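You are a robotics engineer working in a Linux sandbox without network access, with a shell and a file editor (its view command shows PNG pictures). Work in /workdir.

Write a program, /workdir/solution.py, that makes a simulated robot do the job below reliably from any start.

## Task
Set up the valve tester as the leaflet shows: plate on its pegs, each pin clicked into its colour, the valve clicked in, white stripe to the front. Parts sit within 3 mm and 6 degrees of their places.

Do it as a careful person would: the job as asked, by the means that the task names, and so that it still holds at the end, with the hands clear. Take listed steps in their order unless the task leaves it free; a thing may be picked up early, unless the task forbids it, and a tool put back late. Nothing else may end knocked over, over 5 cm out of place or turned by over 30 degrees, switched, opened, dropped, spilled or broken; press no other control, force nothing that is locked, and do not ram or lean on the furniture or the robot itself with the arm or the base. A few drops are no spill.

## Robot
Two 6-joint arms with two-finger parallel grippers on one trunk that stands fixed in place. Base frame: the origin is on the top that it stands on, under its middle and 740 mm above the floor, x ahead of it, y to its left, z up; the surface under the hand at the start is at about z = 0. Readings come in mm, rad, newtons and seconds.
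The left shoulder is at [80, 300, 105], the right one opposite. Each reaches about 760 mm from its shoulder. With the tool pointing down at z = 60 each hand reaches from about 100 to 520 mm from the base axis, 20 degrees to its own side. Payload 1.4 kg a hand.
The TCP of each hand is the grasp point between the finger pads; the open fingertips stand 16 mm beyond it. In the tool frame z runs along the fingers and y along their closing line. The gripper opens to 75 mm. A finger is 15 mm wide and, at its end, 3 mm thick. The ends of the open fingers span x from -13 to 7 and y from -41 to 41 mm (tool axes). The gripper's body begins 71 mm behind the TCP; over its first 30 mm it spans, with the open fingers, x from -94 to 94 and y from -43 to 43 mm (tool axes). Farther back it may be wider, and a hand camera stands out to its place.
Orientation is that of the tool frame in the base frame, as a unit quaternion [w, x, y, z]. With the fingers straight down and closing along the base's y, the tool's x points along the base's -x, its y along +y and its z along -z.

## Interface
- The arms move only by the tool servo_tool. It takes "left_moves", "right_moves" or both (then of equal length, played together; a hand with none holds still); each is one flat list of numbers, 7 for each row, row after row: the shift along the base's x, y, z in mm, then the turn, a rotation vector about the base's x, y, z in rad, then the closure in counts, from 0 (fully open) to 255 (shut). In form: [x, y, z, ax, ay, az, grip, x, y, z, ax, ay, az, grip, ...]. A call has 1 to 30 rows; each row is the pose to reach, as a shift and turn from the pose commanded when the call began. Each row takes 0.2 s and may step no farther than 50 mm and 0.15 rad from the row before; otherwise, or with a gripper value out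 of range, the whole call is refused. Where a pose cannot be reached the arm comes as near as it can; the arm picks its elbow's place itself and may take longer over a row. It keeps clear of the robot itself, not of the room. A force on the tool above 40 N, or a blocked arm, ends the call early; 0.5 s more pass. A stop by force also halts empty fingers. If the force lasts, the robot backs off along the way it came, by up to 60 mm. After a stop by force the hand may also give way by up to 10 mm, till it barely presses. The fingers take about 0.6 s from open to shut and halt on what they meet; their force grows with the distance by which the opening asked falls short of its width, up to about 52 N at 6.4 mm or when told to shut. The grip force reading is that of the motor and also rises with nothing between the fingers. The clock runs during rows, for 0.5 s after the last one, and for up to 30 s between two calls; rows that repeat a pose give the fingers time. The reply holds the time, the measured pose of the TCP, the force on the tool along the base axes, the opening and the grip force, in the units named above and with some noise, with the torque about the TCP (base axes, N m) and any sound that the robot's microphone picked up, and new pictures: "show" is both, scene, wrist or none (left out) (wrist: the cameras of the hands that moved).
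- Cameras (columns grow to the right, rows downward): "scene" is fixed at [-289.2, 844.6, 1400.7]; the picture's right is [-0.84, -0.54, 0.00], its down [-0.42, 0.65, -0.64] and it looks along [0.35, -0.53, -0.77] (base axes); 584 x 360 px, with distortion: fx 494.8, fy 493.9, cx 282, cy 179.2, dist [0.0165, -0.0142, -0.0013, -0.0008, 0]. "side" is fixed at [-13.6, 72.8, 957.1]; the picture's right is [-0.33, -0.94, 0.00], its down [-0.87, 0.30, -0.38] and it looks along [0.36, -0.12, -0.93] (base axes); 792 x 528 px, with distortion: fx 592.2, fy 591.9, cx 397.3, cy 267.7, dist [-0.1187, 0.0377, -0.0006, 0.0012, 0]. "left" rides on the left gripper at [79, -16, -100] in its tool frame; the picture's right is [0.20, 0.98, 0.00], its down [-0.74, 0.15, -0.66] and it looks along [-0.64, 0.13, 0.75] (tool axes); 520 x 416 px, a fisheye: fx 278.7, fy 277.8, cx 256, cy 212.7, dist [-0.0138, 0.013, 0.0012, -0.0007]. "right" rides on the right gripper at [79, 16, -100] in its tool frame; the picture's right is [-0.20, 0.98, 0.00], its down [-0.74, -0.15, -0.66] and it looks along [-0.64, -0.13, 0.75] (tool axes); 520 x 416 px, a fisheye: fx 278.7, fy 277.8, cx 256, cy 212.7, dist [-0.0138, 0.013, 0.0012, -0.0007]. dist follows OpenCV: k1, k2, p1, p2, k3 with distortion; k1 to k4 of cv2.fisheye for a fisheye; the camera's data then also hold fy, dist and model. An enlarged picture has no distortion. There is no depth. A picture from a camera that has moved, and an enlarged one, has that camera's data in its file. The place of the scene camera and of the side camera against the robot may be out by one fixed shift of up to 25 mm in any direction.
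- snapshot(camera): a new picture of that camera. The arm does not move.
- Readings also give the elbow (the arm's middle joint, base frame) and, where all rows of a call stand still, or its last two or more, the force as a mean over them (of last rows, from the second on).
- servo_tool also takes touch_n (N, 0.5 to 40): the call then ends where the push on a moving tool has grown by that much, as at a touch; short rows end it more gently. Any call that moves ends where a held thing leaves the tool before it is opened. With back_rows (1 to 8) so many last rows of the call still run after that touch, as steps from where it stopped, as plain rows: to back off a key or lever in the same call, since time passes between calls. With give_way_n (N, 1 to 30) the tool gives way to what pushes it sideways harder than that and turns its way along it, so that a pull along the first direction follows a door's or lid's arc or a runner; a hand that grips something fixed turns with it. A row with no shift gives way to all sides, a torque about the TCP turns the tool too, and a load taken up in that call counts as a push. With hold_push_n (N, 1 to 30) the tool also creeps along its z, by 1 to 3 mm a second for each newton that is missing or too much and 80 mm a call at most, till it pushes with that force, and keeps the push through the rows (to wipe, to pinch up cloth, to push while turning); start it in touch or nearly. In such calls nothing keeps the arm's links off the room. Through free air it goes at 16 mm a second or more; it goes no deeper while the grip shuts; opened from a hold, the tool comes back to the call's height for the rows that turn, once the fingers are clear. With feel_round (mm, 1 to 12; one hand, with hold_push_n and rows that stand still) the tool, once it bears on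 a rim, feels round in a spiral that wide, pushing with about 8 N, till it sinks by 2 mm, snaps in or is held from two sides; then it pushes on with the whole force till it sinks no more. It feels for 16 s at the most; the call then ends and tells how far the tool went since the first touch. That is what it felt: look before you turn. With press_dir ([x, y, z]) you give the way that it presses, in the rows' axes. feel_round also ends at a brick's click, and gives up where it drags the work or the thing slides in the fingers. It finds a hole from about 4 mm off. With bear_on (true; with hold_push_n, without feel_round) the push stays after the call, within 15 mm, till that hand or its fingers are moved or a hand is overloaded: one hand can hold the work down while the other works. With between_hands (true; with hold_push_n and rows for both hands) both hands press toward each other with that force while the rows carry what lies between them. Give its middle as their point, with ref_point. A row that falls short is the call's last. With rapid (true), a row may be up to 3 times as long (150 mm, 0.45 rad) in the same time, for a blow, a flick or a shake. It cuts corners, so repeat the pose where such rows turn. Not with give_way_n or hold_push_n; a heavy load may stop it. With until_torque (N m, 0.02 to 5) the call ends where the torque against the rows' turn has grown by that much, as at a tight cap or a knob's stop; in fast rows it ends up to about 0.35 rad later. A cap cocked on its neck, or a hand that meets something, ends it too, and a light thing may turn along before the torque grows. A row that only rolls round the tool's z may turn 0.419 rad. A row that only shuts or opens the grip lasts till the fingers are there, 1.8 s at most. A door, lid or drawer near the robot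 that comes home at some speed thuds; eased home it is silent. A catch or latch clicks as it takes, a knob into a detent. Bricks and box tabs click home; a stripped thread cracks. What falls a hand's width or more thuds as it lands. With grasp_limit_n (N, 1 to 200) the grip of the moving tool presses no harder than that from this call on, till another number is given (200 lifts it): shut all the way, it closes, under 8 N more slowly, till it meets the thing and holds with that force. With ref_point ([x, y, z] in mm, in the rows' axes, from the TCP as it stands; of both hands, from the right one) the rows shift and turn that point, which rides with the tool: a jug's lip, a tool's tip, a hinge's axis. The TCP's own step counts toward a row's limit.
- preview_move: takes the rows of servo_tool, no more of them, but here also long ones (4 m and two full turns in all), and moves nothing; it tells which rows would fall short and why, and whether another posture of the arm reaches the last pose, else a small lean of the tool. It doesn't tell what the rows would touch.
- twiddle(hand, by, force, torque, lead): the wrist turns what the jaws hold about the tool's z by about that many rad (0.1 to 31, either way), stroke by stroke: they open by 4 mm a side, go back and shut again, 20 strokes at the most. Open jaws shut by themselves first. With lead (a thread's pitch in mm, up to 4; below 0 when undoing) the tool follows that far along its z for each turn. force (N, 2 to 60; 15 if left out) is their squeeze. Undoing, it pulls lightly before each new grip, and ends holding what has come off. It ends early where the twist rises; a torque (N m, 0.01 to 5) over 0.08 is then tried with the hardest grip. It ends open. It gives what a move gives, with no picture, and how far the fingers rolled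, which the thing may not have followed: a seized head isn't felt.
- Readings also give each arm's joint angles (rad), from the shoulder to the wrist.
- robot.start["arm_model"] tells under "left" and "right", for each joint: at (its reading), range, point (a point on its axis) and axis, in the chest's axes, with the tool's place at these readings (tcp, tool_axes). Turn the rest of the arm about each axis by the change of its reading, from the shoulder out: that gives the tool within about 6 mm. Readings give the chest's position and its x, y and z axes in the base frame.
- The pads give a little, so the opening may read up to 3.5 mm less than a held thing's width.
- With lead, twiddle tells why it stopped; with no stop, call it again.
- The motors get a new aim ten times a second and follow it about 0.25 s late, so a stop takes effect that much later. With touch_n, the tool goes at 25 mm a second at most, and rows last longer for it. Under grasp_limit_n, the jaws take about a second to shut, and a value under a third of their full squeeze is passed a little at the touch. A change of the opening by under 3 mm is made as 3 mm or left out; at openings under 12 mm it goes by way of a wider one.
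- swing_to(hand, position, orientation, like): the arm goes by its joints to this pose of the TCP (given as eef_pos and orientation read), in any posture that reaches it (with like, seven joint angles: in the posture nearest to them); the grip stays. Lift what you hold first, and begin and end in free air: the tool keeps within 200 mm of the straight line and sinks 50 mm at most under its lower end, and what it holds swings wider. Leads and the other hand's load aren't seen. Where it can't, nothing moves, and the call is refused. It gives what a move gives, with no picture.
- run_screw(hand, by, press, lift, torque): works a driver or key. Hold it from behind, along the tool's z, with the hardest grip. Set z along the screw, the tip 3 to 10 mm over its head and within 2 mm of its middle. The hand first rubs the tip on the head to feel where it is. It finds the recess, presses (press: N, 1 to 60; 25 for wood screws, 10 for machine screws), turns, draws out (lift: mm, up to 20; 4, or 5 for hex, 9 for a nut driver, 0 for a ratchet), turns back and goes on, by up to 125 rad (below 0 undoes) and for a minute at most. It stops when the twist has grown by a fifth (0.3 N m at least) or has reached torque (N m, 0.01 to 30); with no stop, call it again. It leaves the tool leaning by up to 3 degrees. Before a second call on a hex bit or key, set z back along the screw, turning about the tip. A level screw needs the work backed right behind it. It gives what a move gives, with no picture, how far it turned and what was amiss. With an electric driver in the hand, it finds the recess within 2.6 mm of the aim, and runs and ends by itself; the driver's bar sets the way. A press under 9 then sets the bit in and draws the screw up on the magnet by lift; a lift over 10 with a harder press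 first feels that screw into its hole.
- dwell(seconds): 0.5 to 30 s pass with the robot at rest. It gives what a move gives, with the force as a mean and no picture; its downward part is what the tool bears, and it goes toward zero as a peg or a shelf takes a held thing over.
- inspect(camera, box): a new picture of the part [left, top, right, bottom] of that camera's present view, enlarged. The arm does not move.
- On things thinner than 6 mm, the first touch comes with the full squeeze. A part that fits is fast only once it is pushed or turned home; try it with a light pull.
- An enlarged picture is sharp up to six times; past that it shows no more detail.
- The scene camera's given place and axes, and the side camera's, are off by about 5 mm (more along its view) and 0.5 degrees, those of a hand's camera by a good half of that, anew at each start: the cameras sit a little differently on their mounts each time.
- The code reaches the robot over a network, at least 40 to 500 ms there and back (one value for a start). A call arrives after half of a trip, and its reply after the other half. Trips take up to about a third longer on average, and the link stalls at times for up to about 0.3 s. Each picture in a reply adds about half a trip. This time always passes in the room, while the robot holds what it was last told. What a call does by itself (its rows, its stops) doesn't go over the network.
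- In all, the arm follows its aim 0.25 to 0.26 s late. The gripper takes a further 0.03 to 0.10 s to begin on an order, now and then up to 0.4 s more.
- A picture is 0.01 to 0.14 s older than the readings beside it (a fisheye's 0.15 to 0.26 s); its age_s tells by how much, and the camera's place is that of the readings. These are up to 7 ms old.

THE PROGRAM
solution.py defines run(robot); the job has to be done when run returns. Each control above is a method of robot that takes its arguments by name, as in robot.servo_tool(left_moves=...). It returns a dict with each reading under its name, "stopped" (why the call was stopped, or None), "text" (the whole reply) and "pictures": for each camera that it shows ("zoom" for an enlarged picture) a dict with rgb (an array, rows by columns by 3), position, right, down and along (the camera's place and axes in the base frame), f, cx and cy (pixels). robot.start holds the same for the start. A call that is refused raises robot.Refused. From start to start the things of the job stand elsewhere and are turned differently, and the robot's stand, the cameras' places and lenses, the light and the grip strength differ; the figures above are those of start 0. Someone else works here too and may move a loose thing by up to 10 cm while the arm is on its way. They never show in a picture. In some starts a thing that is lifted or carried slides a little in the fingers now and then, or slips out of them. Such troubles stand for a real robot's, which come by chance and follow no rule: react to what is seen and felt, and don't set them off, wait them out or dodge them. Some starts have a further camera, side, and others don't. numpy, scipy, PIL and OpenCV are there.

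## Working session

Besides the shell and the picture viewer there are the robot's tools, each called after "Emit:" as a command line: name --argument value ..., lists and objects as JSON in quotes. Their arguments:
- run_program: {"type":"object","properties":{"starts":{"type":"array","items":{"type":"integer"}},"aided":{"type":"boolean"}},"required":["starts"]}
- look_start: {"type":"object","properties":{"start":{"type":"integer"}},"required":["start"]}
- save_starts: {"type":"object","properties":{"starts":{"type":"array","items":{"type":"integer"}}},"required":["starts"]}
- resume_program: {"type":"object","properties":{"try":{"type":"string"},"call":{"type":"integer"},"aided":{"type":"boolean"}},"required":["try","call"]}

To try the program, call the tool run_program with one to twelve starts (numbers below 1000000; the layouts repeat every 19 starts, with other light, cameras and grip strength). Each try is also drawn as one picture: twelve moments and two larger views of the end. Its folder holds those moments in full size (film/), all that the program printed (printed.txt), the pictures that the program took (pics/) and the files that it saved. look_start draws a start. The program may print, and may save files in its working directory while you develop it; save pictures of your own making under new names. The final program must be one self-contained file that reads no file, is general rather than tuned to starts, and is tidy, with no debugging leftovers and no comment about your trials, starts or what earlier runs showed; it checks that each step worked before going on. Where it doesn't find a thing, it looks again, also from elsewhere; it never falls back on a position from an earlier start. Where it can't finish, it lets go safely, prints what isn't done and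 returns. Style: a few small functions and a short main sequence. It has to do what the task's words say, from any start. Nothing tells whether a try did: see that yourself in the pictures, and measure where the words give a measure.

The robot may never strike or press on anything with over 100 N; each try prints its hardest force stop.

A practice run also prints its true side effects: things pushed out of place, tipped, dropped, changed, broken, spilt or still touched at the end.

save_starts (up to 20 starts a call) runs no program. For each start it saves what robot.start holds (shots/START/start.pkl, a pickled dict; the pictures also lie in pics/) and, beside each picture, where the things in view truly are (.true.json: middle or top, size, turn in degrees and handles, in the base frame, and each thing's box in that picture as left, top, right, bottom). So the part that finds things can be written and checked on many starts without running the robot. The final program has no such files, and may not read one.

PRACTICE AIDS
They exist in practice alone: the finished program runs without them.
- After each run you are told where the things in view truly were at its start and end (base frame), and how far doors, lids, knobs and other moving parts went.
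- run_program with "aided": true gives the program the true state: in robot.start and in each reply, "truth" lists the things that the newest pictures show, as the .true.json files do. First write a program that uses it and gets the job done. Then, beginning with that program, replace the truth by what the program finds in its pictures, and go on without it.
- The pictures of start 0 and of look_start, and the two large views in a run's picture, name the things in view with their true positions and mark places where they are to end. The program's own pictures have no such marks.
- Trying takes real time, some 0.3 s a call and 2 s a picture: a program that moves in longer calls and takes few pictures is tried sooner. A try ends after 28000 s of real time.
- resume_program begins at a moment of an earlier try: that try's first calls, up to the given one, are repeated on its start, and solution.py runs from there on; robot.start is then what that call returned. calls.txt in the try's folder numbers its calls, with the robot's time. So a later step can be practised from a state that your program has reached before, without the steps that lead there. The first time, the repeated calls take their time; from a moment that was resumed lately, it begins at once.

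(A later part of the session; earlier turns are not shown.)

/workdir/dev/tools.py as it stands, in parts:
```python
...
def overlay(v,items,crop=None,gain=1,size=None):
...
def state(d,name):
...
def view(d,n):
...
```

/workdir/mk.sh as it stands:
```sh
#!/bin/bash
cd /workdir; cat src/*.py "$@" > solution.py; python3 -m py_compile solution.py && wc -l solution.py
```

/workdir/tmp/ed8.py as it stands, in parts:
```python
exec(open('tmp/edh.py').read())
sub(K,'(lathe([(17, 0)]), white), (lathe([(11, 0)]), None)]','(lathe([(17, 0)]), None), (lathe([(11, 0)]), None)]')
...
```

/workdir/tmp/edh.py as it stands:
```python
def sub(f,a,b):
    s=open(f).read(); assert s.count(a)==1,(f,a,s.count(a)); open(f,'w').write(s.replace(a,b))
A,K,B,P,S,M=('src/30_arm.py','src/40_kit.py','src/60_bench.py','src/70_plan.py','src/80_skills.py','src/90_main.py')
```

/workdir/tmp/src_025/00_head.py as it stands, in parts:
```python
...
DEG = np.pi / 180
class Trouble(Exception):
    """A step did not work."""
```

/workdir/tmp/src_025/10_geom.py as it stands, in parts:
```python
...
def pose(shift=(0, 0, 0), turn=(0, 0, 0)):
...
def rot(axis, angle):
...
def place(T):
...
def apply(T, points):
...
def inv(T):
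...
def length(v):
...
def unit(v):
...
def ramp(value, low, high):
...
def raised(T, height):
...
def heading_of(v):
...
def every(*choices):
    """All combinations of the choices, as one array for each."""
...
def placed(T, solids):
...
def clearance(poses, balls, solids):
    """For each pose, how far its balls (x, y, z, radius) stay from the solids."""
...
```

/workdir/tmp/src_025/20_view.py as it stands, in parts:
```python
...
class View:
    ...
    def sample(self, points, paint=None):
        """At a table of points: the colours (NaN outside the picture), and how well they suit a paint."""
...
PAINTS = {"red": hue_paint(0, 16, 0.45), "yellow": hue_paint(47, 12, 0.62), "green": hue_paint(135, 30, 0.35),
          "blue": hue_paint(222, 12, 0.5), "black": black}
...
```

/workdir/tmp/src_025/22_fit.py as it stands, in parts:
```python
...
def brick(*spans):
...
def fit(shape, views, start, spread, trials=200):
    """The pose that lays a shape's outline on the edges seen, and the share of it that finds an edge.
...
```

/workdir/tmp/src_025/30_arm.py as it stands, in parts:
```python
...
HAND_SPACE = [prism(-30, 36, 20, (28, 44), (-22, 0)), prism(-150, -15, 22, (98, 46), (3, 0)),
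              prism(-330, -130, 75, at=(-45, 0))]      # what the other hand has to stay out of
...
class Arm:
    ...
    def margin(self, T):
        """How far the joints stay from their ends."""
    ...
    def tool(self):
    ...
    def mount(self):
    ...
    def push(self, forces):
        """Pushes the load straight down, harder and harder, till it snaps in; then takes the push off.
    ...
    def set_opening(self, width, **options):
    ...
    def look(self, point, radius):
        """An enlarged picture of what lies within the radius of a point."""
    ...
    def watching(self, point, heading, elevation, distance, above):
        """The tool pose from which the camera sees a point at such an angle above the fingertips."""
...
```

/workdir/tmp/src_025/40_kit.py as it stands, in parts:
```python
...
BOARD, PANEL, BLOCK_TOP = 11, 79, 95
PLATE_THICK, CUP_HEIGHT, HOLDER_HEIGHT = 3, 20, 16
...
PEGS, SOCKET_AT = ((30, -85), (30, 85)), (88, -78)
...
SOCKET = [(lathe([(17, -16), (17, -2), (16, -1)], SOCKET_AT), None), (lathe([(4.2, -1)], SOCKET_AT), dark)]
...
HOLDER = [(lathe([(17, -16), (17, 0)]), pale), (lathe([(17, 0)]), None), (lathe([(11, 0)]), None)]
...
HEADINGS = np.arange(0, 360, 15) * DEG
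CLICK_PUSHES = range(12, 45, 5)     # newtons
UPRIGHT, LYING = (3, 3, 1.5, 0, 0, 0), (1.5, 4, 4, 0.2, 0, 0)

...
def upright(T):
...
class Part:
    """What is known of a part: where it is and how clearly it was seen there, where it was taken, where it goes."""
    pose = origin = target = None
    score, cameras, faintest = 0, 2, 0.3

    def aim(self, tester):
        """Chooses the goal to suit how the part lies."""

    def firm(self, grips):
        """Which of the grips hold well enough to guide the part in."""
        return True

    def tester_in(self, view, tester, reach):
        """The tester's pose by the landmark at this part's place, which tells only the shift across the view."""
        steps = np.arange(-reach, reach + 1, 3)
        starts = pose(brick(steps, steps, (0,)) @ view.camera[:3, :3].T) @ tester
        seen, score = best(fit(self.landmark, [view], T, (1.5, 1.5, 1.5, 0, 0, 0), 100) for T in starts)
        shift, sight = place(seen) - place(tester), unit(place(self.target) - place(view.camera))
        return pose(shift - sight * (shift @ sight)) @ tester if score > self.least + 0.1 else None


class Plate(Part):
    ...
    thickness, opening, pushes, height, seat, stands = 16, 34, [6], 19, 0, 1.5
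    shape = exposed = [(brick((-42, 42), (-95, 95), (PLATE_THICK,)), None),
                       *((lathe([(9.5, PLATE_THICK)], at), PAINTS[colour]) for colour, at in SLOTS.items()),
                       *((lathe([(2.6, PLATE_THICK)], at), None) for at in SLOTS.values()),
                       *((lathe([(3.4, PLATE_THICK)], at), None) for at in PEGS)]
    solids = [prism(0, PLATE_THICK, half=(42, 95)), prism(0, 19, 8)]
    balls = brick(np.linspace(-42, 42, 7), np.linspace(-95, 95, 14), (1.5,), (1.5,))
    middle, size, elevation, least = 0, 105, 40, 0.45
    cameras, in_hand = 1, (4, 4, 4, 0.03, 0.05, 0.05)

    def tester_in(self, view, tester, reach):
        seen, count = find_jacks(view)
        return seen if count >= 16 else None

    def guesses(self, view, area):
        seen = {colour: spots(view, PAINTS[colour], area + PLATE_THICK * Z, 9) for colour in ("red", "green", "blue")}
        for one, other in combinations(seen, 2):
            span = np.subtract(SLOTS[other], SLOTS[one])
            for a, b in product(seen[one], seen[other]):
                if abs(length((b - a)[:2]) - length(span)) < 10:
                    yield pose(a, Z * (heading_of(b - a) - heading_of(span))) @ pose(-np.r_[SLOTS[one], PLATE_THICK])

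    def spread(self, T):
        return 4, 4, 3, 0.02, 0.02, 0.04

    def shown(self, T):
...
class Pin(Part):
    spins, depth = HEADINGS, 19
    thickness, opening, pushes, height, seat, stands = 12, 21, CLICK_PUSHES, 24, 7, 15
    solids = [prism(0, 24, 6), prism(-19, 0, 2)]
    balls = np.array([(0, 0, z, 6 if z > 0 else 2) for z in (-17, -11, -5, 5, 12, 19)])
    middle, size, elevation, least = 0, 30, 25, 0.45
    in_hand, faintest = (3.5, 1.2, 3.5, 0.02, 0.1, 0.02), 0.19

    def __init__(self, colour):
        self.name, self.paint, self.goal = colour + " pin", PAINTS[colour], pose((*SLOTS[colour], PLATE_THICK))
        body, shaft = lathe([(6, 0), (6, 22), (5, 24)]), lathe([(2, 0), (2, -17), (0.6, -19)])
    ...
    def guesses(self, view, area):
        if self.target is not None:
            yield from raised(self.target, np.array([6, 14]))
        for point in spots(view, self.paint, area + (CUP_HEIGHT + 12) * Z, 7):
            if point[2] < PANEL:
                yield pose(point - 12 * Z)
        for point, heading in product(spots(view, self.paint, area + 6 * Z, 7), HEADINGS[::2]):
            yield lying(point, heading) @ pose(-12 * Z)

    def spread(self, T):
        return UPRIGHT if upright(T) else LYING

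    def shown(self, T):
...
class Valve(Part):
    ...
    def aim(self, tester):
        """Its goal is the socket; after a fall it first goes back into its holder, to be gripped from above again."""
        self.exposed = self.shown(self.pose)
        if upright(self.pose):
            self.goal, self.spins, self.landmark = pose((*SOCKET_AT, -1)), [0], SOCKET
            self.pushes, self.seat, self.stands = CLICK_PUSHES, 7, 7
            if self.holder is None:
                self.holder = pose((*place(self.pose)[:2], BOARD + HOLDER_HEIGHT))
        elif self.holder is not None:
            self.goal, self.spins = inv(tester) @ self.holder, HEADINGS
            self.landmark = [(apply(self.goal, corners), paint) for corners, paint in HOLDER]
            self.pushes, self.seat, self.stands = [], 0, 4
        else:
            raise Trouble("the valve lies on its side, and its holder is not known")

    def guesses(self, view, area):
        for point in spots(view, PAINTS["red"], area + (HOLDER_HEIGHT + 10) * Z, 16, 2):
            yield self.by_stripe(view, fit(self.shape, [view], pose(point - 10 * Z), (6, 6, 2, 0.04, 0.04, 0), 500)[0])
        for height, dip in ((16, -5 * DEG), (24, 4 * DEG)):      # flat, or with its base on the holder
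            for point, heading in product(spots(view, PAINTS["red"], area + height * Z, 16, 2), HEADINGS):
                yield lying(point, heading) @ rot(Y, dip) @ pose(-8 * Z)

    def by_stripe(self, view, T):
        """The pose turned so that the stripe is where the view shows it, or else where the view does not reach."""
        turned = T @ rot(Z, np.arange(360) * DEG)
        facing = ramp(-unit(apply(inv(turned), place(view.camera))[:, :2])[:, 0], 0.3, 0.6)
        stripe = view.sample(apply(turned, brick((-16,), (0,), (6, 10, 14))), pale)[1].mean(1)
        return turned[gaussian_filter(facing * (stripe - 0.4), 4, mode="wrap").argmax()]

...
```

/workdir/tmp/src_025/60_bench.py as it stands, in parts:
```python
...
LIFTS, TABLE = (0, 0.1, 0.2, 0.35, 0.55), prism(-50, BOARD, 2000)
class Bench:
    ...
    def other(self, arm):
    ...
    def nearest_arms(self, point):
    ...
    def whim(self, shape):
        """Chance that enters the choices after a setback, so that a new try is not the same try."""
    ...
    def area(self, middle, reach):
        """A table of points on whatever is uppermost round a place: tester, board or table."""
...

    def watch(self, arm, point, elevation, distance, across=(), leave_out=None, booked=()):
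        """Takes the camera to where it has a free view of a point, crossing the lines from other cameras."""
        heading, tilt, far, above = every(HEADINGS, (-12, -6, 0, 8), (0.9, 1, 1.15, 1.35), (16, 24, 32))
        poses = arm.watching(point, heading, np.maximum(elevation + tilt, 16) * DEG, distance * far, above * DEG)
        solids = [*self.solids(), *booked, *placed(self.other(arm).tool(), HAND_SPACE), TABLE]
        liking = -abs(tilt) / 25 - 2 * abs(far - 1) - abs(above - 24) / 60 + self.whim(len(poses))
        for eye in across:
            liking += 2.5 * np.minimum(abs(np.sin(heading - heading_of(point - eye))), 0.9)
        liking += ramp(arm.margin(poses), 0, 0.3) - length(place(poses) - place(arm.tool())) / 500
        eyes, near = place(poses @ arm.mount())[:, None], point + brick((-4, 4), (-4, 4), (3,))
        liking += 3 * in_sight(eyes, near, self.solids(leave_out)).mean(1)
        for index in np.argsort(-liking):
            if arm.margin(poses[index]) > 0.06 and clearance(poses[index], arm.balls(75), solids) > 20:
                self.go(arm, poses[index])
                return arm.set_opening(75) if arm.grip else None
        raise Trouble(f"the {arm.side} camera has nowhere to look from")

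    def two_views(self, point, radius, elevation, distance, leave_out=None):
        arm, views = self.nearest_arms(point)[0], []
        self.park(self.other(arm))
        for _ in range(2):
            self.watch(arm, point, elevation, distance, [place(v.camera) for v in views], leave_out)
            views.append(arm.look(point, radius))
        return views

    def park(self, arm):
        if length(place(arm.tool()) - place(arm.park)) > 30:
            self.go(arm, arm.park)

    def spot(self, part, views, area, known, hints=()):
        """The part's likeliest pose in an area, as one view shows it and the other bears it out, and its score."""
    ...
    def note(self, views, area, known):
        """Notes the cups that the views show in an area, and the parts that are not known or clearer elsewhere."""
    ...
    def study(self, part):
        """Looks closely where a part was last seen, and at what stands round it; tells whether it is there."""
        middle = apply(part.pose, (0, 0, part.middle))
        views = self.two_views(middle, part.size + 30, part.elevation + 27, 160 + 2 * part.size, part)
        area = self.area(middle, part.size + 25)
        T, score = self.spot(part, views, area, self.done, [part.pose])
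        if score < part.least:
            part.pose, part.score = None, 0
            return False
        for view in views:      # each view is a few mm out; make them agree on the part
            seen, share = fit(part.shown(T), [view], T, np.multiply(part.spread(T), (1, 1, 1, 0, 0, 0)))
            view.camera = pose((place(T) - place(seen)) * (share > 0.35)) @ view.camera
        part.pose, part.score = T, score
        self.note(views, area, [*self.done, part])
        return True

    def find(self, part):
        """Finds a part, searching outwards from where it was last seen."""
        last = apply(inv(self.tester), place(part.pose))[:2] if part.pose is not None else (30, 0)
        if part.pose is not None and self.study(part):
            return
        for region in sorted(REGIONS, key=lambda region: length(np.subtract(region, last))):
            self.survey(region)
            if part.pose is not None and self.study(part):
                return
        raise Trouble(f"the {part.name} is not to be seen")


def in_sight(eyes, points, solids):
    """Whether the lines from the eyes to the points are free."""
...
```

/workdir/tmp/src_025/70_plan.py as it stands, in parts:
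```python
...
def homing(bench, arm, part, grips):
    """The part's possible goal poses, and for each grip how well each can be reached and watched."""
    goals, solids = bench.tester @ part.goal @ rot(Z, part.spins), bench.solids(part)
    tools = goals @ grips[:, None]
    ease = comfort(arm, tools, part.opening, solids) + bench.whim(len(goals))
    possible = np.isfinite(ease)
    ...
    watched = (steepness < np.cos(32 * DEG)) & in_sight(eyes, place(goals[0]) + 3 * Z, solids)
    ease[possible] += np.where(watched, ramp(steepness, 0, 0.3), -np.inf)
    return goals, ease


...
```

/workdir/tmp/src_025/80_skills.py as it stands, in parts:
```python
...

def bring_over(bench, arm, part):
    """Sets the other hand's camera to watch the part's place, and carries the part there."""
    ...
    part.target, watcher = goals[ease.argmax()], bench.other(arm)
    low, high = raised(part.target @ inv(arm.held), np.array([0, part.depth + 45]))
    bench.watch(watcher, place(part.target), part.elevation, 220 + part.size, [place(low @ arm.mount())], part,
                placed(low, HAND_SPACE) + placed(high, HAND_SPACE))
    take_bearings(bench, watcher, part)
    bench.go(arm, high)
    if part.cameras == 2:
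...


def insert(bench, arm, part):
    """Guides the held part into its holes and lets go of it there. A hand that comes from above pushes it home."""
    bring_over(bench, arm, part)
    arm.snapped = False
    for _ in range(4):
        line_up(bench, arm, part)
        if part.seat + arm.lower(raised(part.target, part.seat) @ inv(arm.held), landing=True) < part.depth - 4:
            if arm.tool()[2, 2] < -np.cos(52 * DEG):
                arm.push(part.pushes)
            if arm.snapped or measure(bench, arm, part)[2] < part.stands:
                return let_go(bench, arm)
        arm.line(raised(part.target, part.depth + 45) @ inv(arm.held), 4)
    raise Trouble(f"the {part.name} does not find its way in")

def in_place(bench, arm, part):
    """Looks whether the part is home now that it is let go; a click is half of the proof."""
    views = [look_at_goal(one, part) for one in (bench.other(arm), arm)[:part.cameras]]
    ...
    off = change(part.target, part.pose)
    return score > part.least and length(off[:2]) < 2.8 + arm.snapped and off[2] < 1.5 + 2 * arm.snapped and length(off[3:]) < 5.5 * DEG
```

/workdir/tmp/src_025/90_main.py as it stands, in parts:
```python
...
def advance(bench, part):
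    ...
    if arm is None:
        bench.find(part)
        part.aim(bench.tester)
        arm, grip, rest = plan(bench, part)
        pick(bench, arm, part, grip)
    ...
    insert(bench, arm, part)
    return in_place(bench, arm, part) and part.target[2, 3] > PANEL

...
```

```bash
cd /workdir && export OMP_NUM_THREADS=1 && cat > tmp/e1.py <<'E'
exec(open('tmp/edh.py').read())
old=open(B).read(); i=old.index('    def watch(self'); j=old.index('    def two_views')
open(B,'w').write(old[:i]+'''    def watch(self, arm, point, elevation, distance, leave_out, across=(), booked=(), headings=HEADINGS):
        """Takes the camera to where it has a free view of a point.

        Its line of sight should cross those from other eyes, and it keeps away from poses booked for the other hand.
        """
        heading, tilt, far, above = every(headings, (-24, -12, -6, 0, 8, 18), (0.6, 0.75, 0.9, 1, 1.15, 1.35), (16, 24, 32))
        poses = arm.watching(point, heading, np.maximum(elevation + tilt, 16) * DEG, distance * far, above * DEG)
        booked, balls = np.array([self.other(arm).tool(), *booked]), self.other(arm).balls(30)
        solids = [*self.solids(), *(solid for T in booked for solid in placed(T, HAND_SPACE)), TABLE]
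        liking = -abs(tilt) / 25 - (tilt / 25)**4 - 2 * abs(far - 1) - 4 * ramp(far, 0.9, 0.4) - abs(above - 24) / 60
        liking += ramp(arm.margin(poses), 0, 0.3) - length(place(poses) - place(arm.tool())) / 500 + self.whim(len(poses))
        for eye in across:
            liking += 2.5 * np.minimum(abs(np.sin(heading - heading_of(point - eye))), 0.9)
        eyes, near = place(poses @ arm.mount())[:, None], point + brick((-4, 4), (-4, 4), (3,))
        liking += 3 * in_sight(eyes, near, self.solids(leave_out)).mean(1)
        poses = poses[np.argsort(-liking)]
        for T in poses[arm.margin(poses) > 0.06]:
            if clearance(T, arm.balls(75), solids) > 20 and clearance(booked, balls, placed(T, HAND_SPACE)).min() > 3:
                self.go(arm, T)
                return arm.set_opening(75) if arm.grip else None
        raise Trouble(f"the {arm.side} camera has nowhere to look from")

'''+old[j:])
sub(B,"self.watch(arm, point, elevation, distance, [place(v.camera) for v in views], leave_out)","self.watch(arm, point, elevation, distance, leave_out, [place(view.camera) for view in views])")
sub(B,'''    def park(self, arm):''','''    def views_round(self, part):
        """Views of a part, first from where the camera is, then from all the sides that it can get to."""
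        middle = apply(part.pose, (0, 0, part.middle))
        arm = self.nearest_arms(middle)[0]
        yield arm.look(middle, part.size)
        for heading in heading_of(middle - arm.base) + np.array([0, 70, 125, -70, -125, 180]) * DEG:
            with suppress(Trouble):
                self.watch(arm, middle, 40, 250, part, headings=heading + np.array([-12, 0, 12]) * DEG)
                yield arm.look(middle, part.size)

    def park(self, arm):''')
sub(S,'''    low, high = raised(part.target @ inv(arm.held), np.array([0, part.depth + 45]))
    bench.watch(watcher, place(part.target), part.elevation, 220 + part.size, [place(low @ arm.mount())], part,
                placed(low, HAND_SPACE) + placed(high, HAND_SPACE))
''','''    low, high = part.target @ inv(arm.held), high_over(arm, part)
    bench.watch(watcher, place(part.target), part.elevation, 220 + part.size, part, [place(low @ arm.mount())], (low, high))
''')
sub(S,'''def bring_over(''','''def high_over(arm, part):
    """The tool pose that holds the part well over its place, as high as the joints allow."""
    tools = raised(part.target @ inv(arm.held), part.depth + np.array([45, 36, 27, 18, 11]))
    return tools[np.minimum(arm.margin(tools), 0.07).argmax()]


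def bring_over(''')
sub(S,"        arm.line(raised(part.target, part.depth + 45) @ inv(arm.held), 4)","        arm.line(high_over(arm, part), 4)")
sub(S,'''            if arm.tool()[2, 2] < -np.cos(52 * DEG):
                arm.push(part.pushes)
''','''            from_above = arm.tool()[2, 2] < -np.cos(52 * DEG)
            arm.push(part.pushes if from_above else np.minimum(part.pushes[:1], 7))
''')
sub(S,'''    """Guides the held part into its holes and lets go of it there. A hand that comes from above pushes it home."""''','''    """Guides the held part into its holes and lets go of it there.

    A hand that comes from above pushes it home; one that holds it from the side only makes it stand.
    """''')
sub(S,'''    """Looks whether the part is home now that it is let go; a click is half of the proof."""''','''    """Tells whether the part, now let go, is seen in its place, and has clicked if it has to."""''')
sub(S,'''    return score > part.least and length(off[:2]) < 2.8 + arm.snapped and off[2] < 1.5 + 2 * arm.snapped and length(off[3:]) < 5.5 * DEG''',
'''    near = length(off[:2]) < 2.8 + arm.snapped and off[2] < 1.5 + 2 * arm.snapped and length(off[3:]) < 5.5 * DEG
    return score > part.least and near and (arm.snapped or not part.clicks)''')
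sub(M,"in_place(bench, arm, part) and part.target[2, 3] > PANEL","in_place(bench, arm, part)")
sub(M,"part.aim(bench.tester)","part.aim(bench)")
sub(K,"    score, cameras, faintest = 0, 2, 0.3","    score, cameras, faintest, clicks = 0, 2, 0.3, True")
sub(K,"    cameras, in_hand = 1, (4, 4, 4, 0.03, 0.05, 0.05)","    cameras, clicks, in_hand = 1, False, (4, 4, 4, 0.03, 0.05, 0.05)")
sub(K,"CLICK_PUSHES, 24, 7, 15","CLICK_PUSHES, 24, 7, 10")
sub(K,'''    def aim(self, tester):
        """Chooses''','''    def aim(self, bench):
        """Chooses''')
sub(K,'''    def aim(self, tester):
        """Its''','''    def aim(self, bench):
        """Its''')
sub(K,'''                self.holder = pose((*place(self.pose)[:2], BOARD + HOLDER_HEIGHT))
''','''                self.holder = pose((*place(self.pose)[:2], BOARD + HOLDER_HEIGHT))
            if not any(map(self.turn_to_stripe, bench.views_round(self))):
                raise Trouble("the valve's stripe is not to be seen")
''')
sub(K,"inv(tester) @ self.holder","inv(bench.tester) @ self.holder")
sub(K,"yield self.by_stripe(view, fit(self.shape, [view], pose(point - 10 * Z), (6, 6, 2, 0.04, 0.04, 0), 500)[0])","yield fit(self.shape, [view], pose(point - 10 * Z), (6, 6, 2, 0.04, 0.04, 0), 500)[0]")
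old=open(K).read(); i=old.index('    def by_stripe'); j=old.index('    def spread',i)
open(K,'w').write(old[:i]+'''    def turn_to_stripe(self, view):
        """Turns the pose to where the view shows a pale line with red on both sides; tells whether it does."""
        turns = rot(Z, np.arange(360) * DEG)
        turned = fit(self.shape, [view], self.pose, (3, 3, 2, 0, 0, 0))[0] @ turns
        facing = unit(apply(inv(turned), place(view.camera))[:, :2])[:, 0] < -0.3
        lines = apply(turned, brick((-16,), (0,), (6, 10, 14)))
        line, red = (view.sample(lines, paint)[1].mean(1) for paint in (pale, PAINTS["red"]))
        stripe = gaussian_filter(facing * line * np.minimum(np.roll(red, 14), np.roll(red, -14)), 3, mode="wrap")
        if stripe.max() > 0.5:
            self.pose = self.pose @ turns[stripe.argmax()]
        return stripe.max() > 0.5

'''+old[j:])
E
python3 tmp/e1.py && cat > tmp/a3.py <<'E'
exec(open('dev/tools.py').read())
import time
def fake(b):
    def go(arm,goal):
        e=place(goal@arm.mount()); print('   go',arm.side,place(goal).round(),'eye',e.round()); b.last=goal
    b.go=go
    for a in b.arms: a.grip=0
b,s=state('runs/025_start216','trouble81'); fake(b)
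part=b.parts[0]; mid=apply(part.pose,(0,0,0)); print(mid)
t=time.time(); b.watch(b.arms[0],mid,part.elevation+27,160+2*part.size,part); print(time.time()-t)
b.watch(b.arms[0],mid,part.elevation+27,160+2*part.size,part,[place(b.last@b.arms[0].mount())])
for d,n in (('025_start219','plan762'),('025_start212','plan562'),('025_start215','plan498'),('025_start210','plan795')):
    b,s=state('runs/'+d,n); fake(b); part=b.parts[-1]; mid=apply(part.pose,(0,0,25)); arm=b.nearest_arms(mid)[0]; print(d,mid,place(b.tester))
    for h in (0,70,125,-70,-125,180):
        try:
            b.watch(arm,mid,40,250,part,headings=heading_of(mid-arm.base)+np.array([h-12,h,h+12])*DEG)
            e=place(b.last@arm.mount()); print(h,'heading',np.degrees(heading_of(mid-e)).round(),'elev',np.degrees(np.arcsin(unit(e-mid)[2])).round(),length(e-mid).round())
        except Trouble as t: print(h,t)
E
python3 tmp/a3.py
```

```text
[205.37 278.42   7.56]
   go left [205. 295. 190.] eye [101. 306. 263.]
0.30603647232055664
   go left [193. 290. 190.] eye [111. 224. 263.]
025_start219 [ 366.5  -246.07   54.4 ] [268.38 -23.09  95.  ]
   go right [ 296. -261.  180.] eye [ 175. -239.  215.]
0 heading -2.0 elev 40.0 250.0
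   go right [ 364. -300.  164.] eye [ 302. -406.  199.]
70 heading 68.0 elev 40.0 225.0
125 the right camera has nowhere to look from
   go right [ 319. -220.  164.] eye [ 251. -118.  199.]
-70 heading -48.0 elev 40.0 225.0
-125 the right camera has nowhere to look from
180 the right camera has nowhere to look from
025_start212 [ 411.37 -200.82   53.14] [318.52  24.93  95.  ]
   go right [ 346. -223.  178.] eye [ 220. -213.  214.]
0 heading 4.0 elev 40.0 250.0
   go right [ 416. -251.  162.] eye [ 363. -366.  198.]
70 heading 74.0 elev 40.0 225.0
125 the right camera has nowhere to look from
   go right [ 364. -183.  162.] eye [284. -85. 198.]
-70 heading -42.0 elev 40.0 225.0
-125 the right camera has nowhere to look from
180 the right camera has nowhere to look from
025_start215 [ 430.51 -193.02   52.61] [330.38  31.31  95.  ]
   go right [ 376. -241.  179.] eye [ 262. -283.  213.]
0 heading 28.0 elev 40.0 250.0
   go right [ 432. -247.  162.] eye [ 383. -359.  197.]
70 heading 74.0 elev 40.0 225.0
125 the right camera has nowhere to look from
   go right [ 381. -171.  162.] eye [302. -78. 197.]
-70 heading -42.0 elev 40.0 225.0
-125 the right camera has nowhere to look from
180 the right camera has nowhere to look from
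025_start210 [ 403.9  -206.94   54.75] [310.99  21.76  95.  ]
   go right [ 351. -253.  180.] eye [ 233. -294.  215.]
0 heading 27.0 elev 40.0 250.0
   go right [ 406. -259.  164.] eye [ 354. -372.  199.]
70 heading 73.0 elev 40.0 225.0
125 the right camera has nowhere to look from
   go right [ 356. -186.  164.] eye [278. -90. 199.]
-70 heading -43.0 elev 40.0 225.0
-125 the right camera has nowhere to look from
180 the right camera has nowhere to look from
```

```bash
cd /workdir && export OMP_NUM_THREADS=1 && cat > tmp/e2.py <<'E'
exec(open('tmp/edh.py').read())
old=open(B).read(); i=old.index('    def views_round'); j=old.index('    def park(')
open(B,'w').write(old[:i]+old[j:])
sub(B,", booked=(), headings=HEADINGS):",", booked=()):")
sub(B,"every(headings, (-24","every(HEADINGS, (-24")
sub(B,'''and at what stands round it; tells whether it is there."""''','''and at what stands round it; returns the views that show it."""''')
sub(B,'''            part.pose, part.score = None, 0
            return False''','''            part.pose, part.score = None, 0
            return []''')
sub(B,'''        self.note(views, area, [*self.done, part])
        return True''','''        self.note(views, area, [*self.done, part])
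        return views''')
sub(B,'''searching outwards from where it was last seen."""''','''searching outwards from where it was last seen; returns two close views of it."""''')
sub(B,'''        if part.pose is not None and self.study(part):
            return
        for region''','''        if part.pose is not None and (views := self.study(part)):
            return views
        for region''')
sub(B,'''            if part.pose is not None and self.study(part):
                return
''','''            if part.pose is not None and (views := self.study(part)):
                return views
''')
sub(M,'''        bench.find(part)
        part.aim(bench)
''','''        part.aim(bench.tester, bench.find(part))
''')
sub(K,'''    def aim(self, bench):
        """Chooses''','''    def aim(self, tester, views):
        """Chooses''')
old=open(K).read(); i=old.index('    def aim(self, bench):\n        """Its'); j=old.index('    def guesses',i)
open(K,'w').write(old[:i]+'''    def aim(self, tester, views):
        """Its goal is the socket. After a fall it first goes into its holder, and is turned there till the stripe shows."""
        if upright(self.pose) and self.holder is None:
            self.holder = pose((*place(self.pose)[:2], BOARD + HOLDER_HEIGHT))
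        if upright(self.pose) and any(self.turn_to_stripe(view) for view in views):
            self.goal, self.spins, self.landmark = pose((*SOCKET_AT, -1)), [0], SOCKET
            self.exposed, self.pushes, self.seat, self.stands = self.shown(self.pose), CLICK_PUSHES, 7, 7
        elif self.holder is not None:
            self.goal = inv(tester) @ self.holder
            self.spins = heading_of(self.pose[:, 0]) + HEADINGS[6:13] if upright(self.pose) else HEADINGS
            self.landmark = [(apply(self.goal, corners), paint) for corners, paint in HOLDER]
            self.exposed, self.pushes, self.seat, self.stands = self.shape, [], 0, 4
        else:
            raise Trouble("the valve lies on its side, and its holder is not known")

'''+old[j:])
E
python3 tmp/e2.py && sed -n 160,232p runs/025_start212/out.txt | cut -c1-200
```

```text
[378 677s] -- let_go
   [379 679s] r n3 [0. 0. 0.]  pos [ 391.7 -300.    30.1] F [ 1.  -1.4  3.6] w 33.9  
   [383 690s] r n3 [0. 0. 0.]  pos [ 394.6 -305.7  150.8] F [-1.5 -0.3 -2.4] w 74.5  
[386 697s]   STUDY black pin v90 0.70 [ 387.2 -289.9   14.9] z-axis [-49. -87.   0.] hd -119
[386 697s] plan black pin 0.3s right tool z [ 26.  47. -84.] x [42. 73. 54.] grip [-11.7   0.   24.6] rest None
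[386 697s] -- pick
   [387 701s] r n3 [0. 0. 0.]  pos [ 408.1 -319.2  118.8] F [-2.7  0.7 -1.4] w 21.3  
[393 716s]   fit look_again [92] 0.78 moved [-2.   4.3 -0.2 -0.   0.  -0.8]
[396 719s]   fit look_again [93] 0.74 moved [ 0.1  1.3 -0.3  0.  -0.   0.1]
   [399 724s] r n3 [0. 0. 0.] {'grasp_limit_n': 20} pos [ 383.5 -308.2   26.8] F [-1.4 -0.4  2.1] w 11.2  
   [401 728s] r n3 [0. 0. 0.] {'grasp_limit_n': 200} pos [ 380.6 -306.4   57.9] F [ 2.  -1.8 -1.4] w 10.9  
[401 728s] -- insert
[406 742s] -- line_up
[411 748s]   fit measure ['l96 0.98 [ 0.2 -0.4 -0.4]', 'r97 0.97 [-0.9  0.2 -0.1]'] 0.83 moved [ 0.5  0.3  0.8 -0.6  0.4 -0. ]
[411 748s]      off [ 0.4 -1.1 32.3 -0.8  0.2 -0.2]
[415 752s]   fit measure ['l98 0.97 [ 0.3 -0.4 -0.2]', 99] 0.83 moved [-0.1 -0.1  0.2 -0.4  0.   0. ]
[415 752s]      off [ 0.5 -0.1 20.6 -0.3 -0.1 -0.2]
[422 763s]      blocked at [1.6 0.7 6.8]
[424 763s]   fit measure ['l100 0.88 [0.1 0.6 0.2]', 101] 0.76 moved [-0.4 -0.2  0.6 -1.3  1.2  0. ]
[424 763s]   fit measure better 0.77 moved [-0.2  0.   0.7 -1.8  1.7  0. ]
[424 763s]      off [ 1.   0.2 14.1 -1.2  1.1 -0.1]
[424 763s] -- let_go
   [425 766s] r n3 [0. 0. 0.]  pos [288.2  13.7 148.3] F [ 0.2 -0.2  1.1] w 33.9  
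[429 770s]   fit in_place [102, 103] 0.37 moved [-1.   2.2 -0.4 -0.3 -0.2 -0. ]
[429 770s] NOT HOME  [-1.   2.2 -0.4 -0.3 -0.2 -0. ]
[438 795s]   seen black pin v106 0.35 [291.2  19.7 103.6] z-axis [ 86. -51.  -0.] hd -31
[438 795s] survey (20, 0) 9.4s cups [(283, -257), (283, -208), (283, -159), (333, -184), (332, -235)]
   [441 814s] r n3 [0. 0. 0.]  pos [ 227.4 -131.6  184. ] F [1.7 1.3 2.4] w 74.5  
[444 820s]   seen black pin v108 0.50 [293.4  12.9 112.7] z-axis [  0.  -0. 100.] hd 45
[444 820s] survey (-110, -130) 2.3s cups [(288, -154), (337, -229), (287, -204), (338, -179), (286, -254)]
[449 834s]   STUDY black pin v110 0.33 [305.4  13.1 103.7] z-axis [ 99. -15.  -0.] hd -9
[453 844s] survey (-110, 130) 2.3s cups [(288, -154), (337, -229), (287, -204), (338, -179), (286, -254)]
[458 856s]   seen valve v114 0.67 [ 412.5 -201.6   28.5] z-axis [ -0.   1. 100.] hd 23
[458 856s] survey (10, -240) 6.3s cups [(333, -231), (283, -256), (284, -156), (284, -206), (333, -181)]
[463 875s] survey (30, 250) 2.4s cups [(333, -231), (283, -256), (284, -156), (284, -206), (333, -181)]
[468 890s]   seen valve v118 0.38 [ 399.1 -217.7   28.4] z-axis [ -2.   3. 100.] hd 21
[468 890s] survey (30, -400) 3.4s cups [(284, -156), (284, -206), (333, -181), (279, -261), (328, -238)]
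[473 908s] survey (30, 400) 1.4s cups [(284, -156), (284, -206), (333, -181), (279, -261), (328, -238)]
[473 908s] TROUBLE the black pin is not to be seen
[473 908s] -- back_off
[479 920s]   seen black pin v122 0.35 [ 276.1 -118.1   17. ] z-axis [  2. 100.  -0.] hd 89
[479 920s] survey (20, 0) 7.9s cups [(284, -156), (284, -206), (333, -181), (279, -261), (328, -238)]
[483 938s]   seen black pin v124 0.36 [213.7  42.8   6.4] z-axis [  -1. -100.   -0.] hd -91
[483 938s] survey (-110, 130) 2.1s cups [(284, -156), (284, -206), (333, -181), (279, -261), (328, -238), (215, 21)]
[488 953s]   seen black pin v126 0.39 [293.9  11.8 112.1] z-axis [  0.  -0. 100.] hd 45
[488 953s] survey (-110, -130) 2.2s cups [(215, 21), (286, -154), (336, -179), (335, -229), (285, -204), (284, -254)]
[499 986s]   seen black pin v130 0.37 [293.7  11.4 103.6] z-axis [  0.  -0. 100.] hd 45
[499 986s]   seen valve v130 0.61 [ 412.5 -199.8   28.6] z-axis [  1.  -0. 100.] hd 21
[499 986s] survey (10, -240) 6.2s cups [(215, 21), (283, -256), (333, -231), (283, -205), (333, -180), (283, -155)]
[508 1020s]   seen black pin v134 0.33 [299.4 148.3  17.4] z-axis [-100.   -4.    0.] hd -178
[508 1020s] survey (30, 250) 1.8s cups [(215, 21), (283, -256), (333, -231), (283, -205), (333, -180), (283, -155)]
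[512 1031s] survey (30, 400) 1.0s cups [(215, 21), (283, -256), (333, -231), (283, -205), (333, -180), (283, -155)]
[517 1046s]   seen valve v138 0.37 [ 388.5 -219.3   29. ] z-axis [ -1.   3. 100.] hd 32
[517 1046s] survey (30, -400) 2.3s cups [(215, 21), (283, -205), (333, -180), (283, -155), (324, -240), (276, -262), (273, -219)]
[517 1046s] TROUBLE the black pin is not to be seen
[517 1046s] -- back_off
[523 1058s] survey (20, 0) 5.9s cups [(215, 21), (283, -205), (333, -180), (283, -155), (324, -240), (276, -262), (273, -219)]
[527 1072s] survey (-110, 130) 2.1s cups [(283, -205), (333, -180), (283, -155), (324, -240), (276, -262), (273, -219), (217, 15)]
[532 1088s]   seen black pin v144 0.56 [293.5  11.9 112.1] z-axis [  0.  -0. 100.] hd 45
[532 1088s] survey (-110, -130) 2.3s cups [(324, -240), (273, -219), (217, 15), (337, -229), (337, -179), (287, -154), (286, -204), (285, -253)]
[542 1118s]   seen valve v148 0.53 [ 411.7 -201.5   27.3] z-axis [ -2.   1. 100.] hd 25
[542 1118s] survey (10, -240) 7.2s cups [(273, -219), (217, 15), (282, -255), (332, -230), (282, -205), (282, -155), (332, -180)]
[547 1136s] survey (30, 250) 2.1s cups [(273, -219), (217, 15), (282, -255), (332, -230), (282, -205), (282, -155), (332, -180)]
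[551 1146s]   seen black pin v152 0.34 [426.  397.    6.1] z-axis [100.   4.  -0.] hd 2
[551 1146s] survey (30, 400) 2.3s cups [(273, -219), (217, 15), (282, -255), (332, -230), (282, -205), (282, -155), (332, -180)]
[556 1161s]   seen black pin v154 0.34 [ 397.9 -351.2    6.3] z-axis [-100.   -1.    0.] hd -180
[556 1161s]   seen valve v154 0.34 [ 398.1 -224.6   28.7] z-axis [ -0.  -0. 100.] hd 24
[556 1161s] survey (30, -400) 3.3s cups [(217, 15), (282, -205), (282, -155), (332, -180), (327, -242), (279, -264), (278, -221)]
[556 1161s] TROUBLE the black pin is not to be seen
[556 1161s] GAVE UP black pin
[556 1161s] -- back_off
[558 1170s] ===== valve
[562 1178s]   STUDY valve v156 0.63 [ 411.4 -201.1   28.1] z-axis [ -0.   1. 100.] hd 23
```

```bash
cd /workdir && export OMP_NUM_THREADS=1 && cat > tmp/e3.py <<'E'
exec(open('tmp/edh.py').read())
sub(K,'''            yield from raised(self.target, np.array([6, 14]))
''','''            yield from raised(self.target, np.array([6, 14]))
            yield from self.target @ rot(Z, HEADINGS[::2]) @ rot(Y, 24 * DEG) @ pose(15 * Z)     # leaning in its hole
''')
sub(K,'''        return UPRIGHT if upright(T) else LYING
''','''        return UPRIGHT if T[2, 2] > 0.99 else LEANING if upright(T) else LYING
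''')
sub(K,"UPRIGHT, LYING = (3, 3, 1.5, 0, 0, 0), (1.5, 4, 4, 0.2, 0, 0)","UPRIGHT, LEANING, LYING = (3, 3, 1.5, 0, 0, 0), (2, 2, 1.5, 0.1, 0.1, 0), (1.5, 4, 4, 0.2, 0, 0)")
E
python3 tmp/e3.py; cat > tmp/a4.py <<'E'
exec(open('dev/tools.py').read())
d='runs/025_start212'
b,s=state(d,'trouble473'); part=b.parts[5]; print(part.name,place(part.target))
ims=[]
for n in (104,110,106,108):
    views=[view(d,n),view(d,n+1)]
    T,sc=b.spot(part,views,b.area(place(part.target),55),b.done)
    print(n,sc,place(T),T[:3,2])
    ims+= [overlay(v,[(part.shown(T),T)],crop=(place(part.target)+20*Z,45),size=400) for v in views]
cv2.imwrite('tmp/m.png',np.vstack([np.hstack(ims[:4]),np.hstack(ims[4:])]))
E
python3 tmp/a4.py
```

```text
black pin [292.42  12.15  98.  ]
104 0.80763763 [297.86  20.02 111.44] [0.26 0.48 0.84]
110 0.8738918 [297.76  20.65 111.08] [0.22 0.47 0.85]
106 0.35222507 [293.92  18.48 103.84] [ 0.86 -0.51  0.  ]
108 0.58696485 [295.31  17.57 111.65] [0.16 0.37 0.91]
```

View /workdir/tmp/m.png

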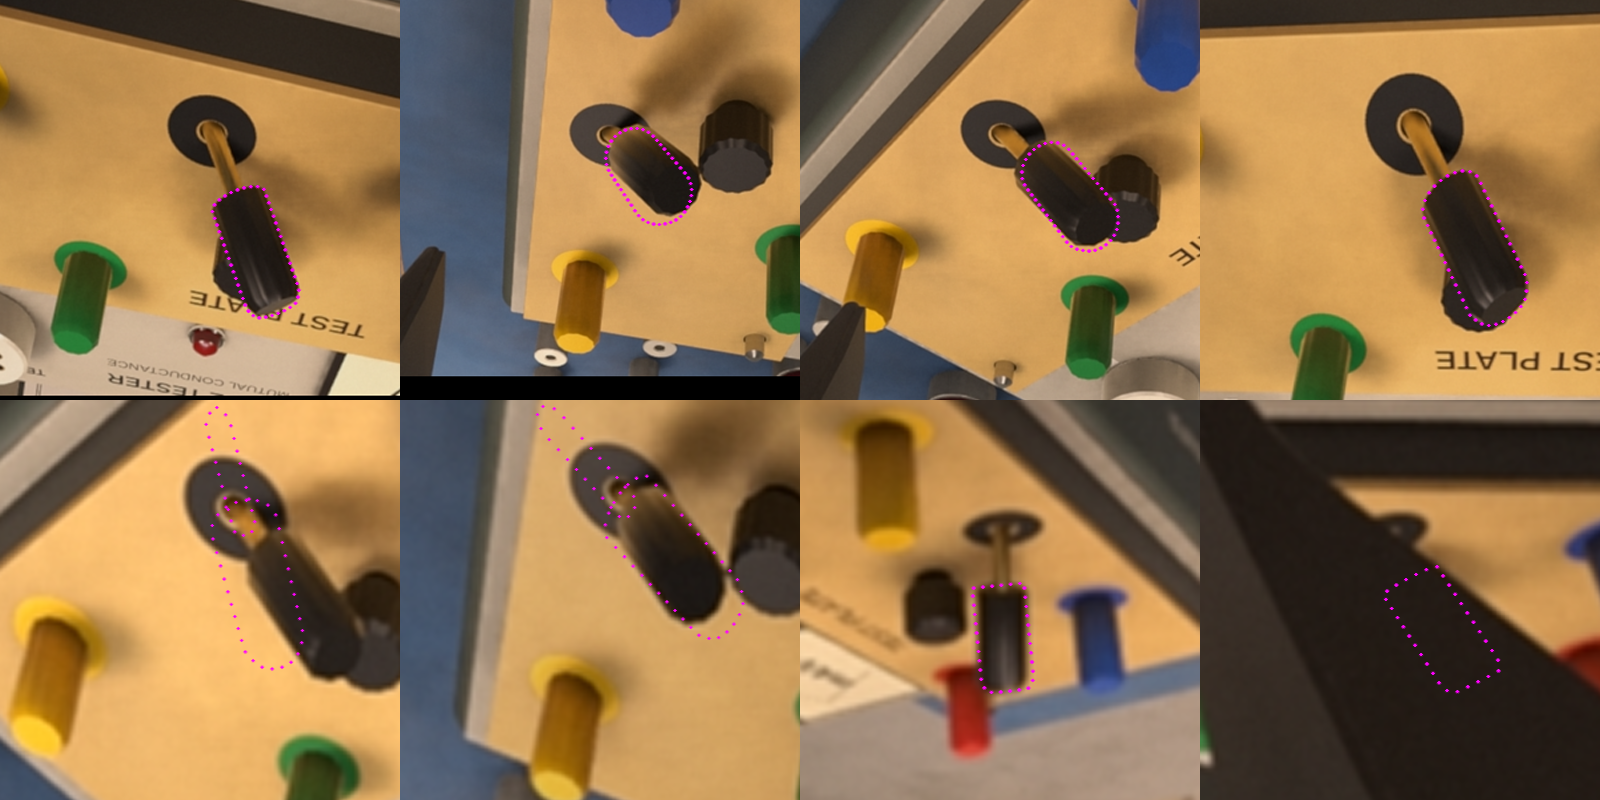

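```bash
cd /workdir && export OMP_NUM_THREADS=1 && cat > tmp/e4.py <<'E'
exec(open('tmp/edh.py').read())
sub(K,"rot(Y, 24 * DEG) @ pose(15 * Z)","rot(Y, 28 * DEG) @ pose(15 * Z)")
sub(P,'''    ease[possible] += np.where(watched, ramp(steepness, 0, 0.3), -np.inf)
''','''    headroom = ramp(arm.margin(raised(tools[possible], part.depth + 45)), 0, 0.12)
    ease[possible] += np.where(watched, ramp(steepness, 0, 0.3) + 2 * headroom - 2, -np.inf)
''')
E
python3 tmp/e4.py; python3 dev/resume.py 025_start212 trouble473 "b.parts[5].pose=b.parts[5].target"; cat dev/fake.py | head -60
```

```text
1466 solution.py
# dry run of the planner on the true layouts
exec(open('/workdir/dev/tools.py').read())
import time
def make(tx,ty):
    rb=Rb(); rb.start=pickle.load(open('/workdir/shots/0/start.pkl','rb')); b=Bench(rb)
    for a in b.arms:
        a.at=a.park; a.tool=lambda a=a: a.at; a.follow=lambda path,a=a: setattr(a,'at',path[-1]); a.width=lambda a=a: 12 if a.load else 21; a.can_play=lambda s: True; a.set_opening=lambda w: None
    b.tester=pose((tx-37,ty,BLOCK_TOP))
    cups=dict(green=(-70,-180),red=(-70,-230),black=(-70,-280),yellow=(-20,-205),blue=(-20,-255))
    b.cups=[np.array((tx+x,ty+y,31.)) for x,y in cups.values()]
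    for p in b.parts[1:6]: x,y=cups[p.name.split()[0]]; p.pose=pose((tx+x,ty+y,31))
    b.parts[0].pose=pose((tx-5,ty+262,11),Z*np.random.rand()*6.3); b.parts[6].pose=pose((tx+60,ty-225,27),Z*25*DEG)
    return b
def desc(a,t): return f'[t{np.degrees(np.arccos(-t[2,2]))*np.sign(-t[2,0]):.0f} h{np.degrees(heading_of(-t[:,0] if abs(t[2,0])<.9 else t[:,2])):.0f} m{a.margin(t):.2f}]'
def lie(b,p,rng):
    cup=place(p.pose)
    while True:
        T=lying(cup*(1,1,0)+17*Z,rng.random()*6.28)@pose((0,rng.choice((-1,1))*(14+rng.exponential(2)),-rng.uniform(-10,26)))
        if clearance(T,p.balls,b.solids(p))>-.5: p.pose=T; return
def solve(b,p,show=True):
    s=p.name[:4]; n=0; t0=time.time()
    try:
        for k in range(4):
            p.aim(b.tester); a,g,rest=plan(b,p); w=b.other(a); b.park(w); b.go(a,raised(p.pose@g,LIFT+8)); g=inv(seated(inv(g))); a.load,a.held=p,inv(g)
            s+=f' {a.side[0]}{desc(a,p.pose@g)}'; n+=1
            if rest is None:
                goals,e=homing(b,a,p,g[None]); p.target=goals[e.argmax()]; low,high=raised(p.target@g,np.array([0,p.depth+45]))
                b.watch(w,place(p.target),p.elevation,220+p.size,[place(low@a.mount())],p,placed(low,HAND_SPACE)+placed(high,HAND_SPACE)); b.go(a,high)
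                v=place(w.at@w.mount())-place(p.target); u=place(low@a.mount())-place(p.target); cr=abs(np.sin(heading_of(v)-heading_of(u)))
                vis=in_sight(place(w.at@w.mount()),place(p.target)+2*Z,b.solids(p))
                s+=f'->{desc(a,low)} watch d{length(v):.0f} e{np.degrees(np.arcsin(v[2]/length(v))):.0f} x{cr:.2f}{"" if vis else " HIDDEN"}'; p.pose=p.target; a.load=None
                if cr<.7 or not vis: n+=5
                break
            b.go(a,raised(rest@g,LIFT)); a.load=None
            s+=f' al{apply(g,(0,0,11))[2]:.0f} rest{apply(inv(b.tester),place(rest))[:2].round()}'; p.pose=rest
        else: s+=' LOOP'; n=9
    except Trouble as e: s+=f' FAIL {e}'; n=9
    if n>=9: pickle.dump(dict(tester=b.tester,cups=b.cups,poses=[q.pose for q in b.parts],k=b.parts.index(p)),open(f'/workdir/tmp/fail_{int(b.tester[0,3])}_{int(b.tester[1,3])}_{p.name[:3]}.pkl','wb'))
    if n>=9: p.pose=b.tester@p.goal
    for a in b.arms: a.load=None
    b.done.append(p)
    if show or n>2: print(place(b.tester)[:2],s,f'{time.time()-t0:.0f}s',flush=True)
    return n
if __name__=='__main__':
    rng=np.random.default_rng(int(sys.argv[2])); N=[]
    for ty in (-75,-25,25,75):
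        b=make(int(sys.argv[1]),ty)
        for i in rng.choice(5,3,replace=False): lie(b,b.parts[1+i],rng)
        N.append([solve(b,p,False) for p in b.parts])
    print(N)
```

Emit:
resume_program --try "025_start212" --call 473

```text
start 212: the program ran to its end; ended at 1192 s after 175 calls; force stops 0; side effects: none; picture: runs/027_start212/film.png
truly, at the start (base frame, mm): punched test plate middle [357.0, 287.0, 21.0], turned -86.0 degrees; red pin middle [292.0, -205.0, 34.0], turned -90.0 degrees; blue pin middle [342.0, -230.0, 34.0], turned -90.0 degrees; black pin middle [295.0, -275.0, 17.0], turned 40.0 degrees; green pin middle [292.0, -155.0, 34.0], turned -90.0 degrees; yellow pin middle [342.0, -180.0, 34.0], turned -90.0 degrees; red based valve middle [422.0, -200.0, 67.0], turned -65.0 degrees; card valve tester middle [362.0, 25.0, 58.0], turned -90.0 degrees; blue job board middle [357.0, 25.0, 16.0], turned -90.0 degrees; valve tester leaflet middle [618.0, -2.0, 133.0], turned -91.0 degrees
truly, at the end (base frame, mm): punched test plate middle [324.0, 25.0, 105.0], turned -90.0 degrees; red pin middle [350.0, 90.0, 101.0], turned -46.0 degrees; blue pin middle [298.0, 64.0, 101.0], turned -61.0 degrees; black pin middle [298.0, 12.0, 101.0], turned 125.0 degrees; green pin middle [350.0, -14.0, 101.0], turned -76.0 degrees; yellow pin middle [298.0, -40.0, 101.0], turned -90.0 degrees; red based valve middle [412.0, -53.0, 135.0], turned -90.0 degrees; card valve tester middle [362.0, 25.0, 58.0], turned -90.0 degrees; blue job board middle [357.0, 25.0, 16.0], turned -90.0 degrees
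```

```bash
cd /workdir && export OMP_NUM_THREADS=1 && python3 dev/resume.py 025_start219 plan762
```

```text
1466 solution.py
```

Emit:
resume_program --try "025_start219" --call 762

```text
start 219: the program ran to its end; ended at 1472 s after 164 calls; force stops 0; side effects: none; picture: runs/028_start219/film.png
truly, at the start (base frame, mm): punched test plate middle [307.0, 237.0, 21.0], turned -86.0 degrees; red pin middle [257.0, -243.0, 17.0], turned 128.0 degrees; blue pin middle [276.0, -284.0, 17.0], turned -32.0 degrees; black pin middle [242.0, -305.0, 34.0], turned -90.0 degrees; green pin middle [242.0, -205.0, 34.0], turned -90.0 degrees; yellow pin middle [292.0, -230.0, 34.0], turned -90.0 degrees; red based valve middle [372.0, -250.0, 67.0], turned -65.0 degrees; card valve tester middle [312.0, -25.0, 58.0], turned -90.0 degrees; blue job board middle [307.0, -25.0, 16.0], turned -90.0 degrees; valve tester leaflet middle [563.0, -28.0, 133.0], turned -91.0 degrees
truly, at the end (base frame, mm): punched test plate middle [274.0, -25.0, 105.0], turned -90.0 degrees; red pin middle [300.0, 40.0, 101.0], turned -145.0 degrees; blue pin middle [248.0, 14.0, 101.0], turned -47.0 degrees; black pin middle [248.0, -38.0, 101.0], turned -89.0 degrees; green pin middle [300.0, -64.0, 101.0], turned -90.0 degrees; yellow pin middle [248.0, -90.0, 101.0], turned -74.0 degrees; red based valve middle [373.0, -249.0, 67.0], turned -152.0 degrees; card valve tester middle [312.0, -25.0, 58.0], turned -90.0 degrees; blue job board middle [307.0, -25.0, 16.0], turned -90.0 degrees; valve tester leaflet middle [564.0, -27.0, 133.0], turned -91.0 degrees
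Setback: no free way for the left arm.
Setback: no free way for the left arm.
Setback: no free way for the left arm.
Setback: the right arm stopped: stopped in row 8 (right hand): the held thing left the tool; the commanded pose is now the measured one.
```

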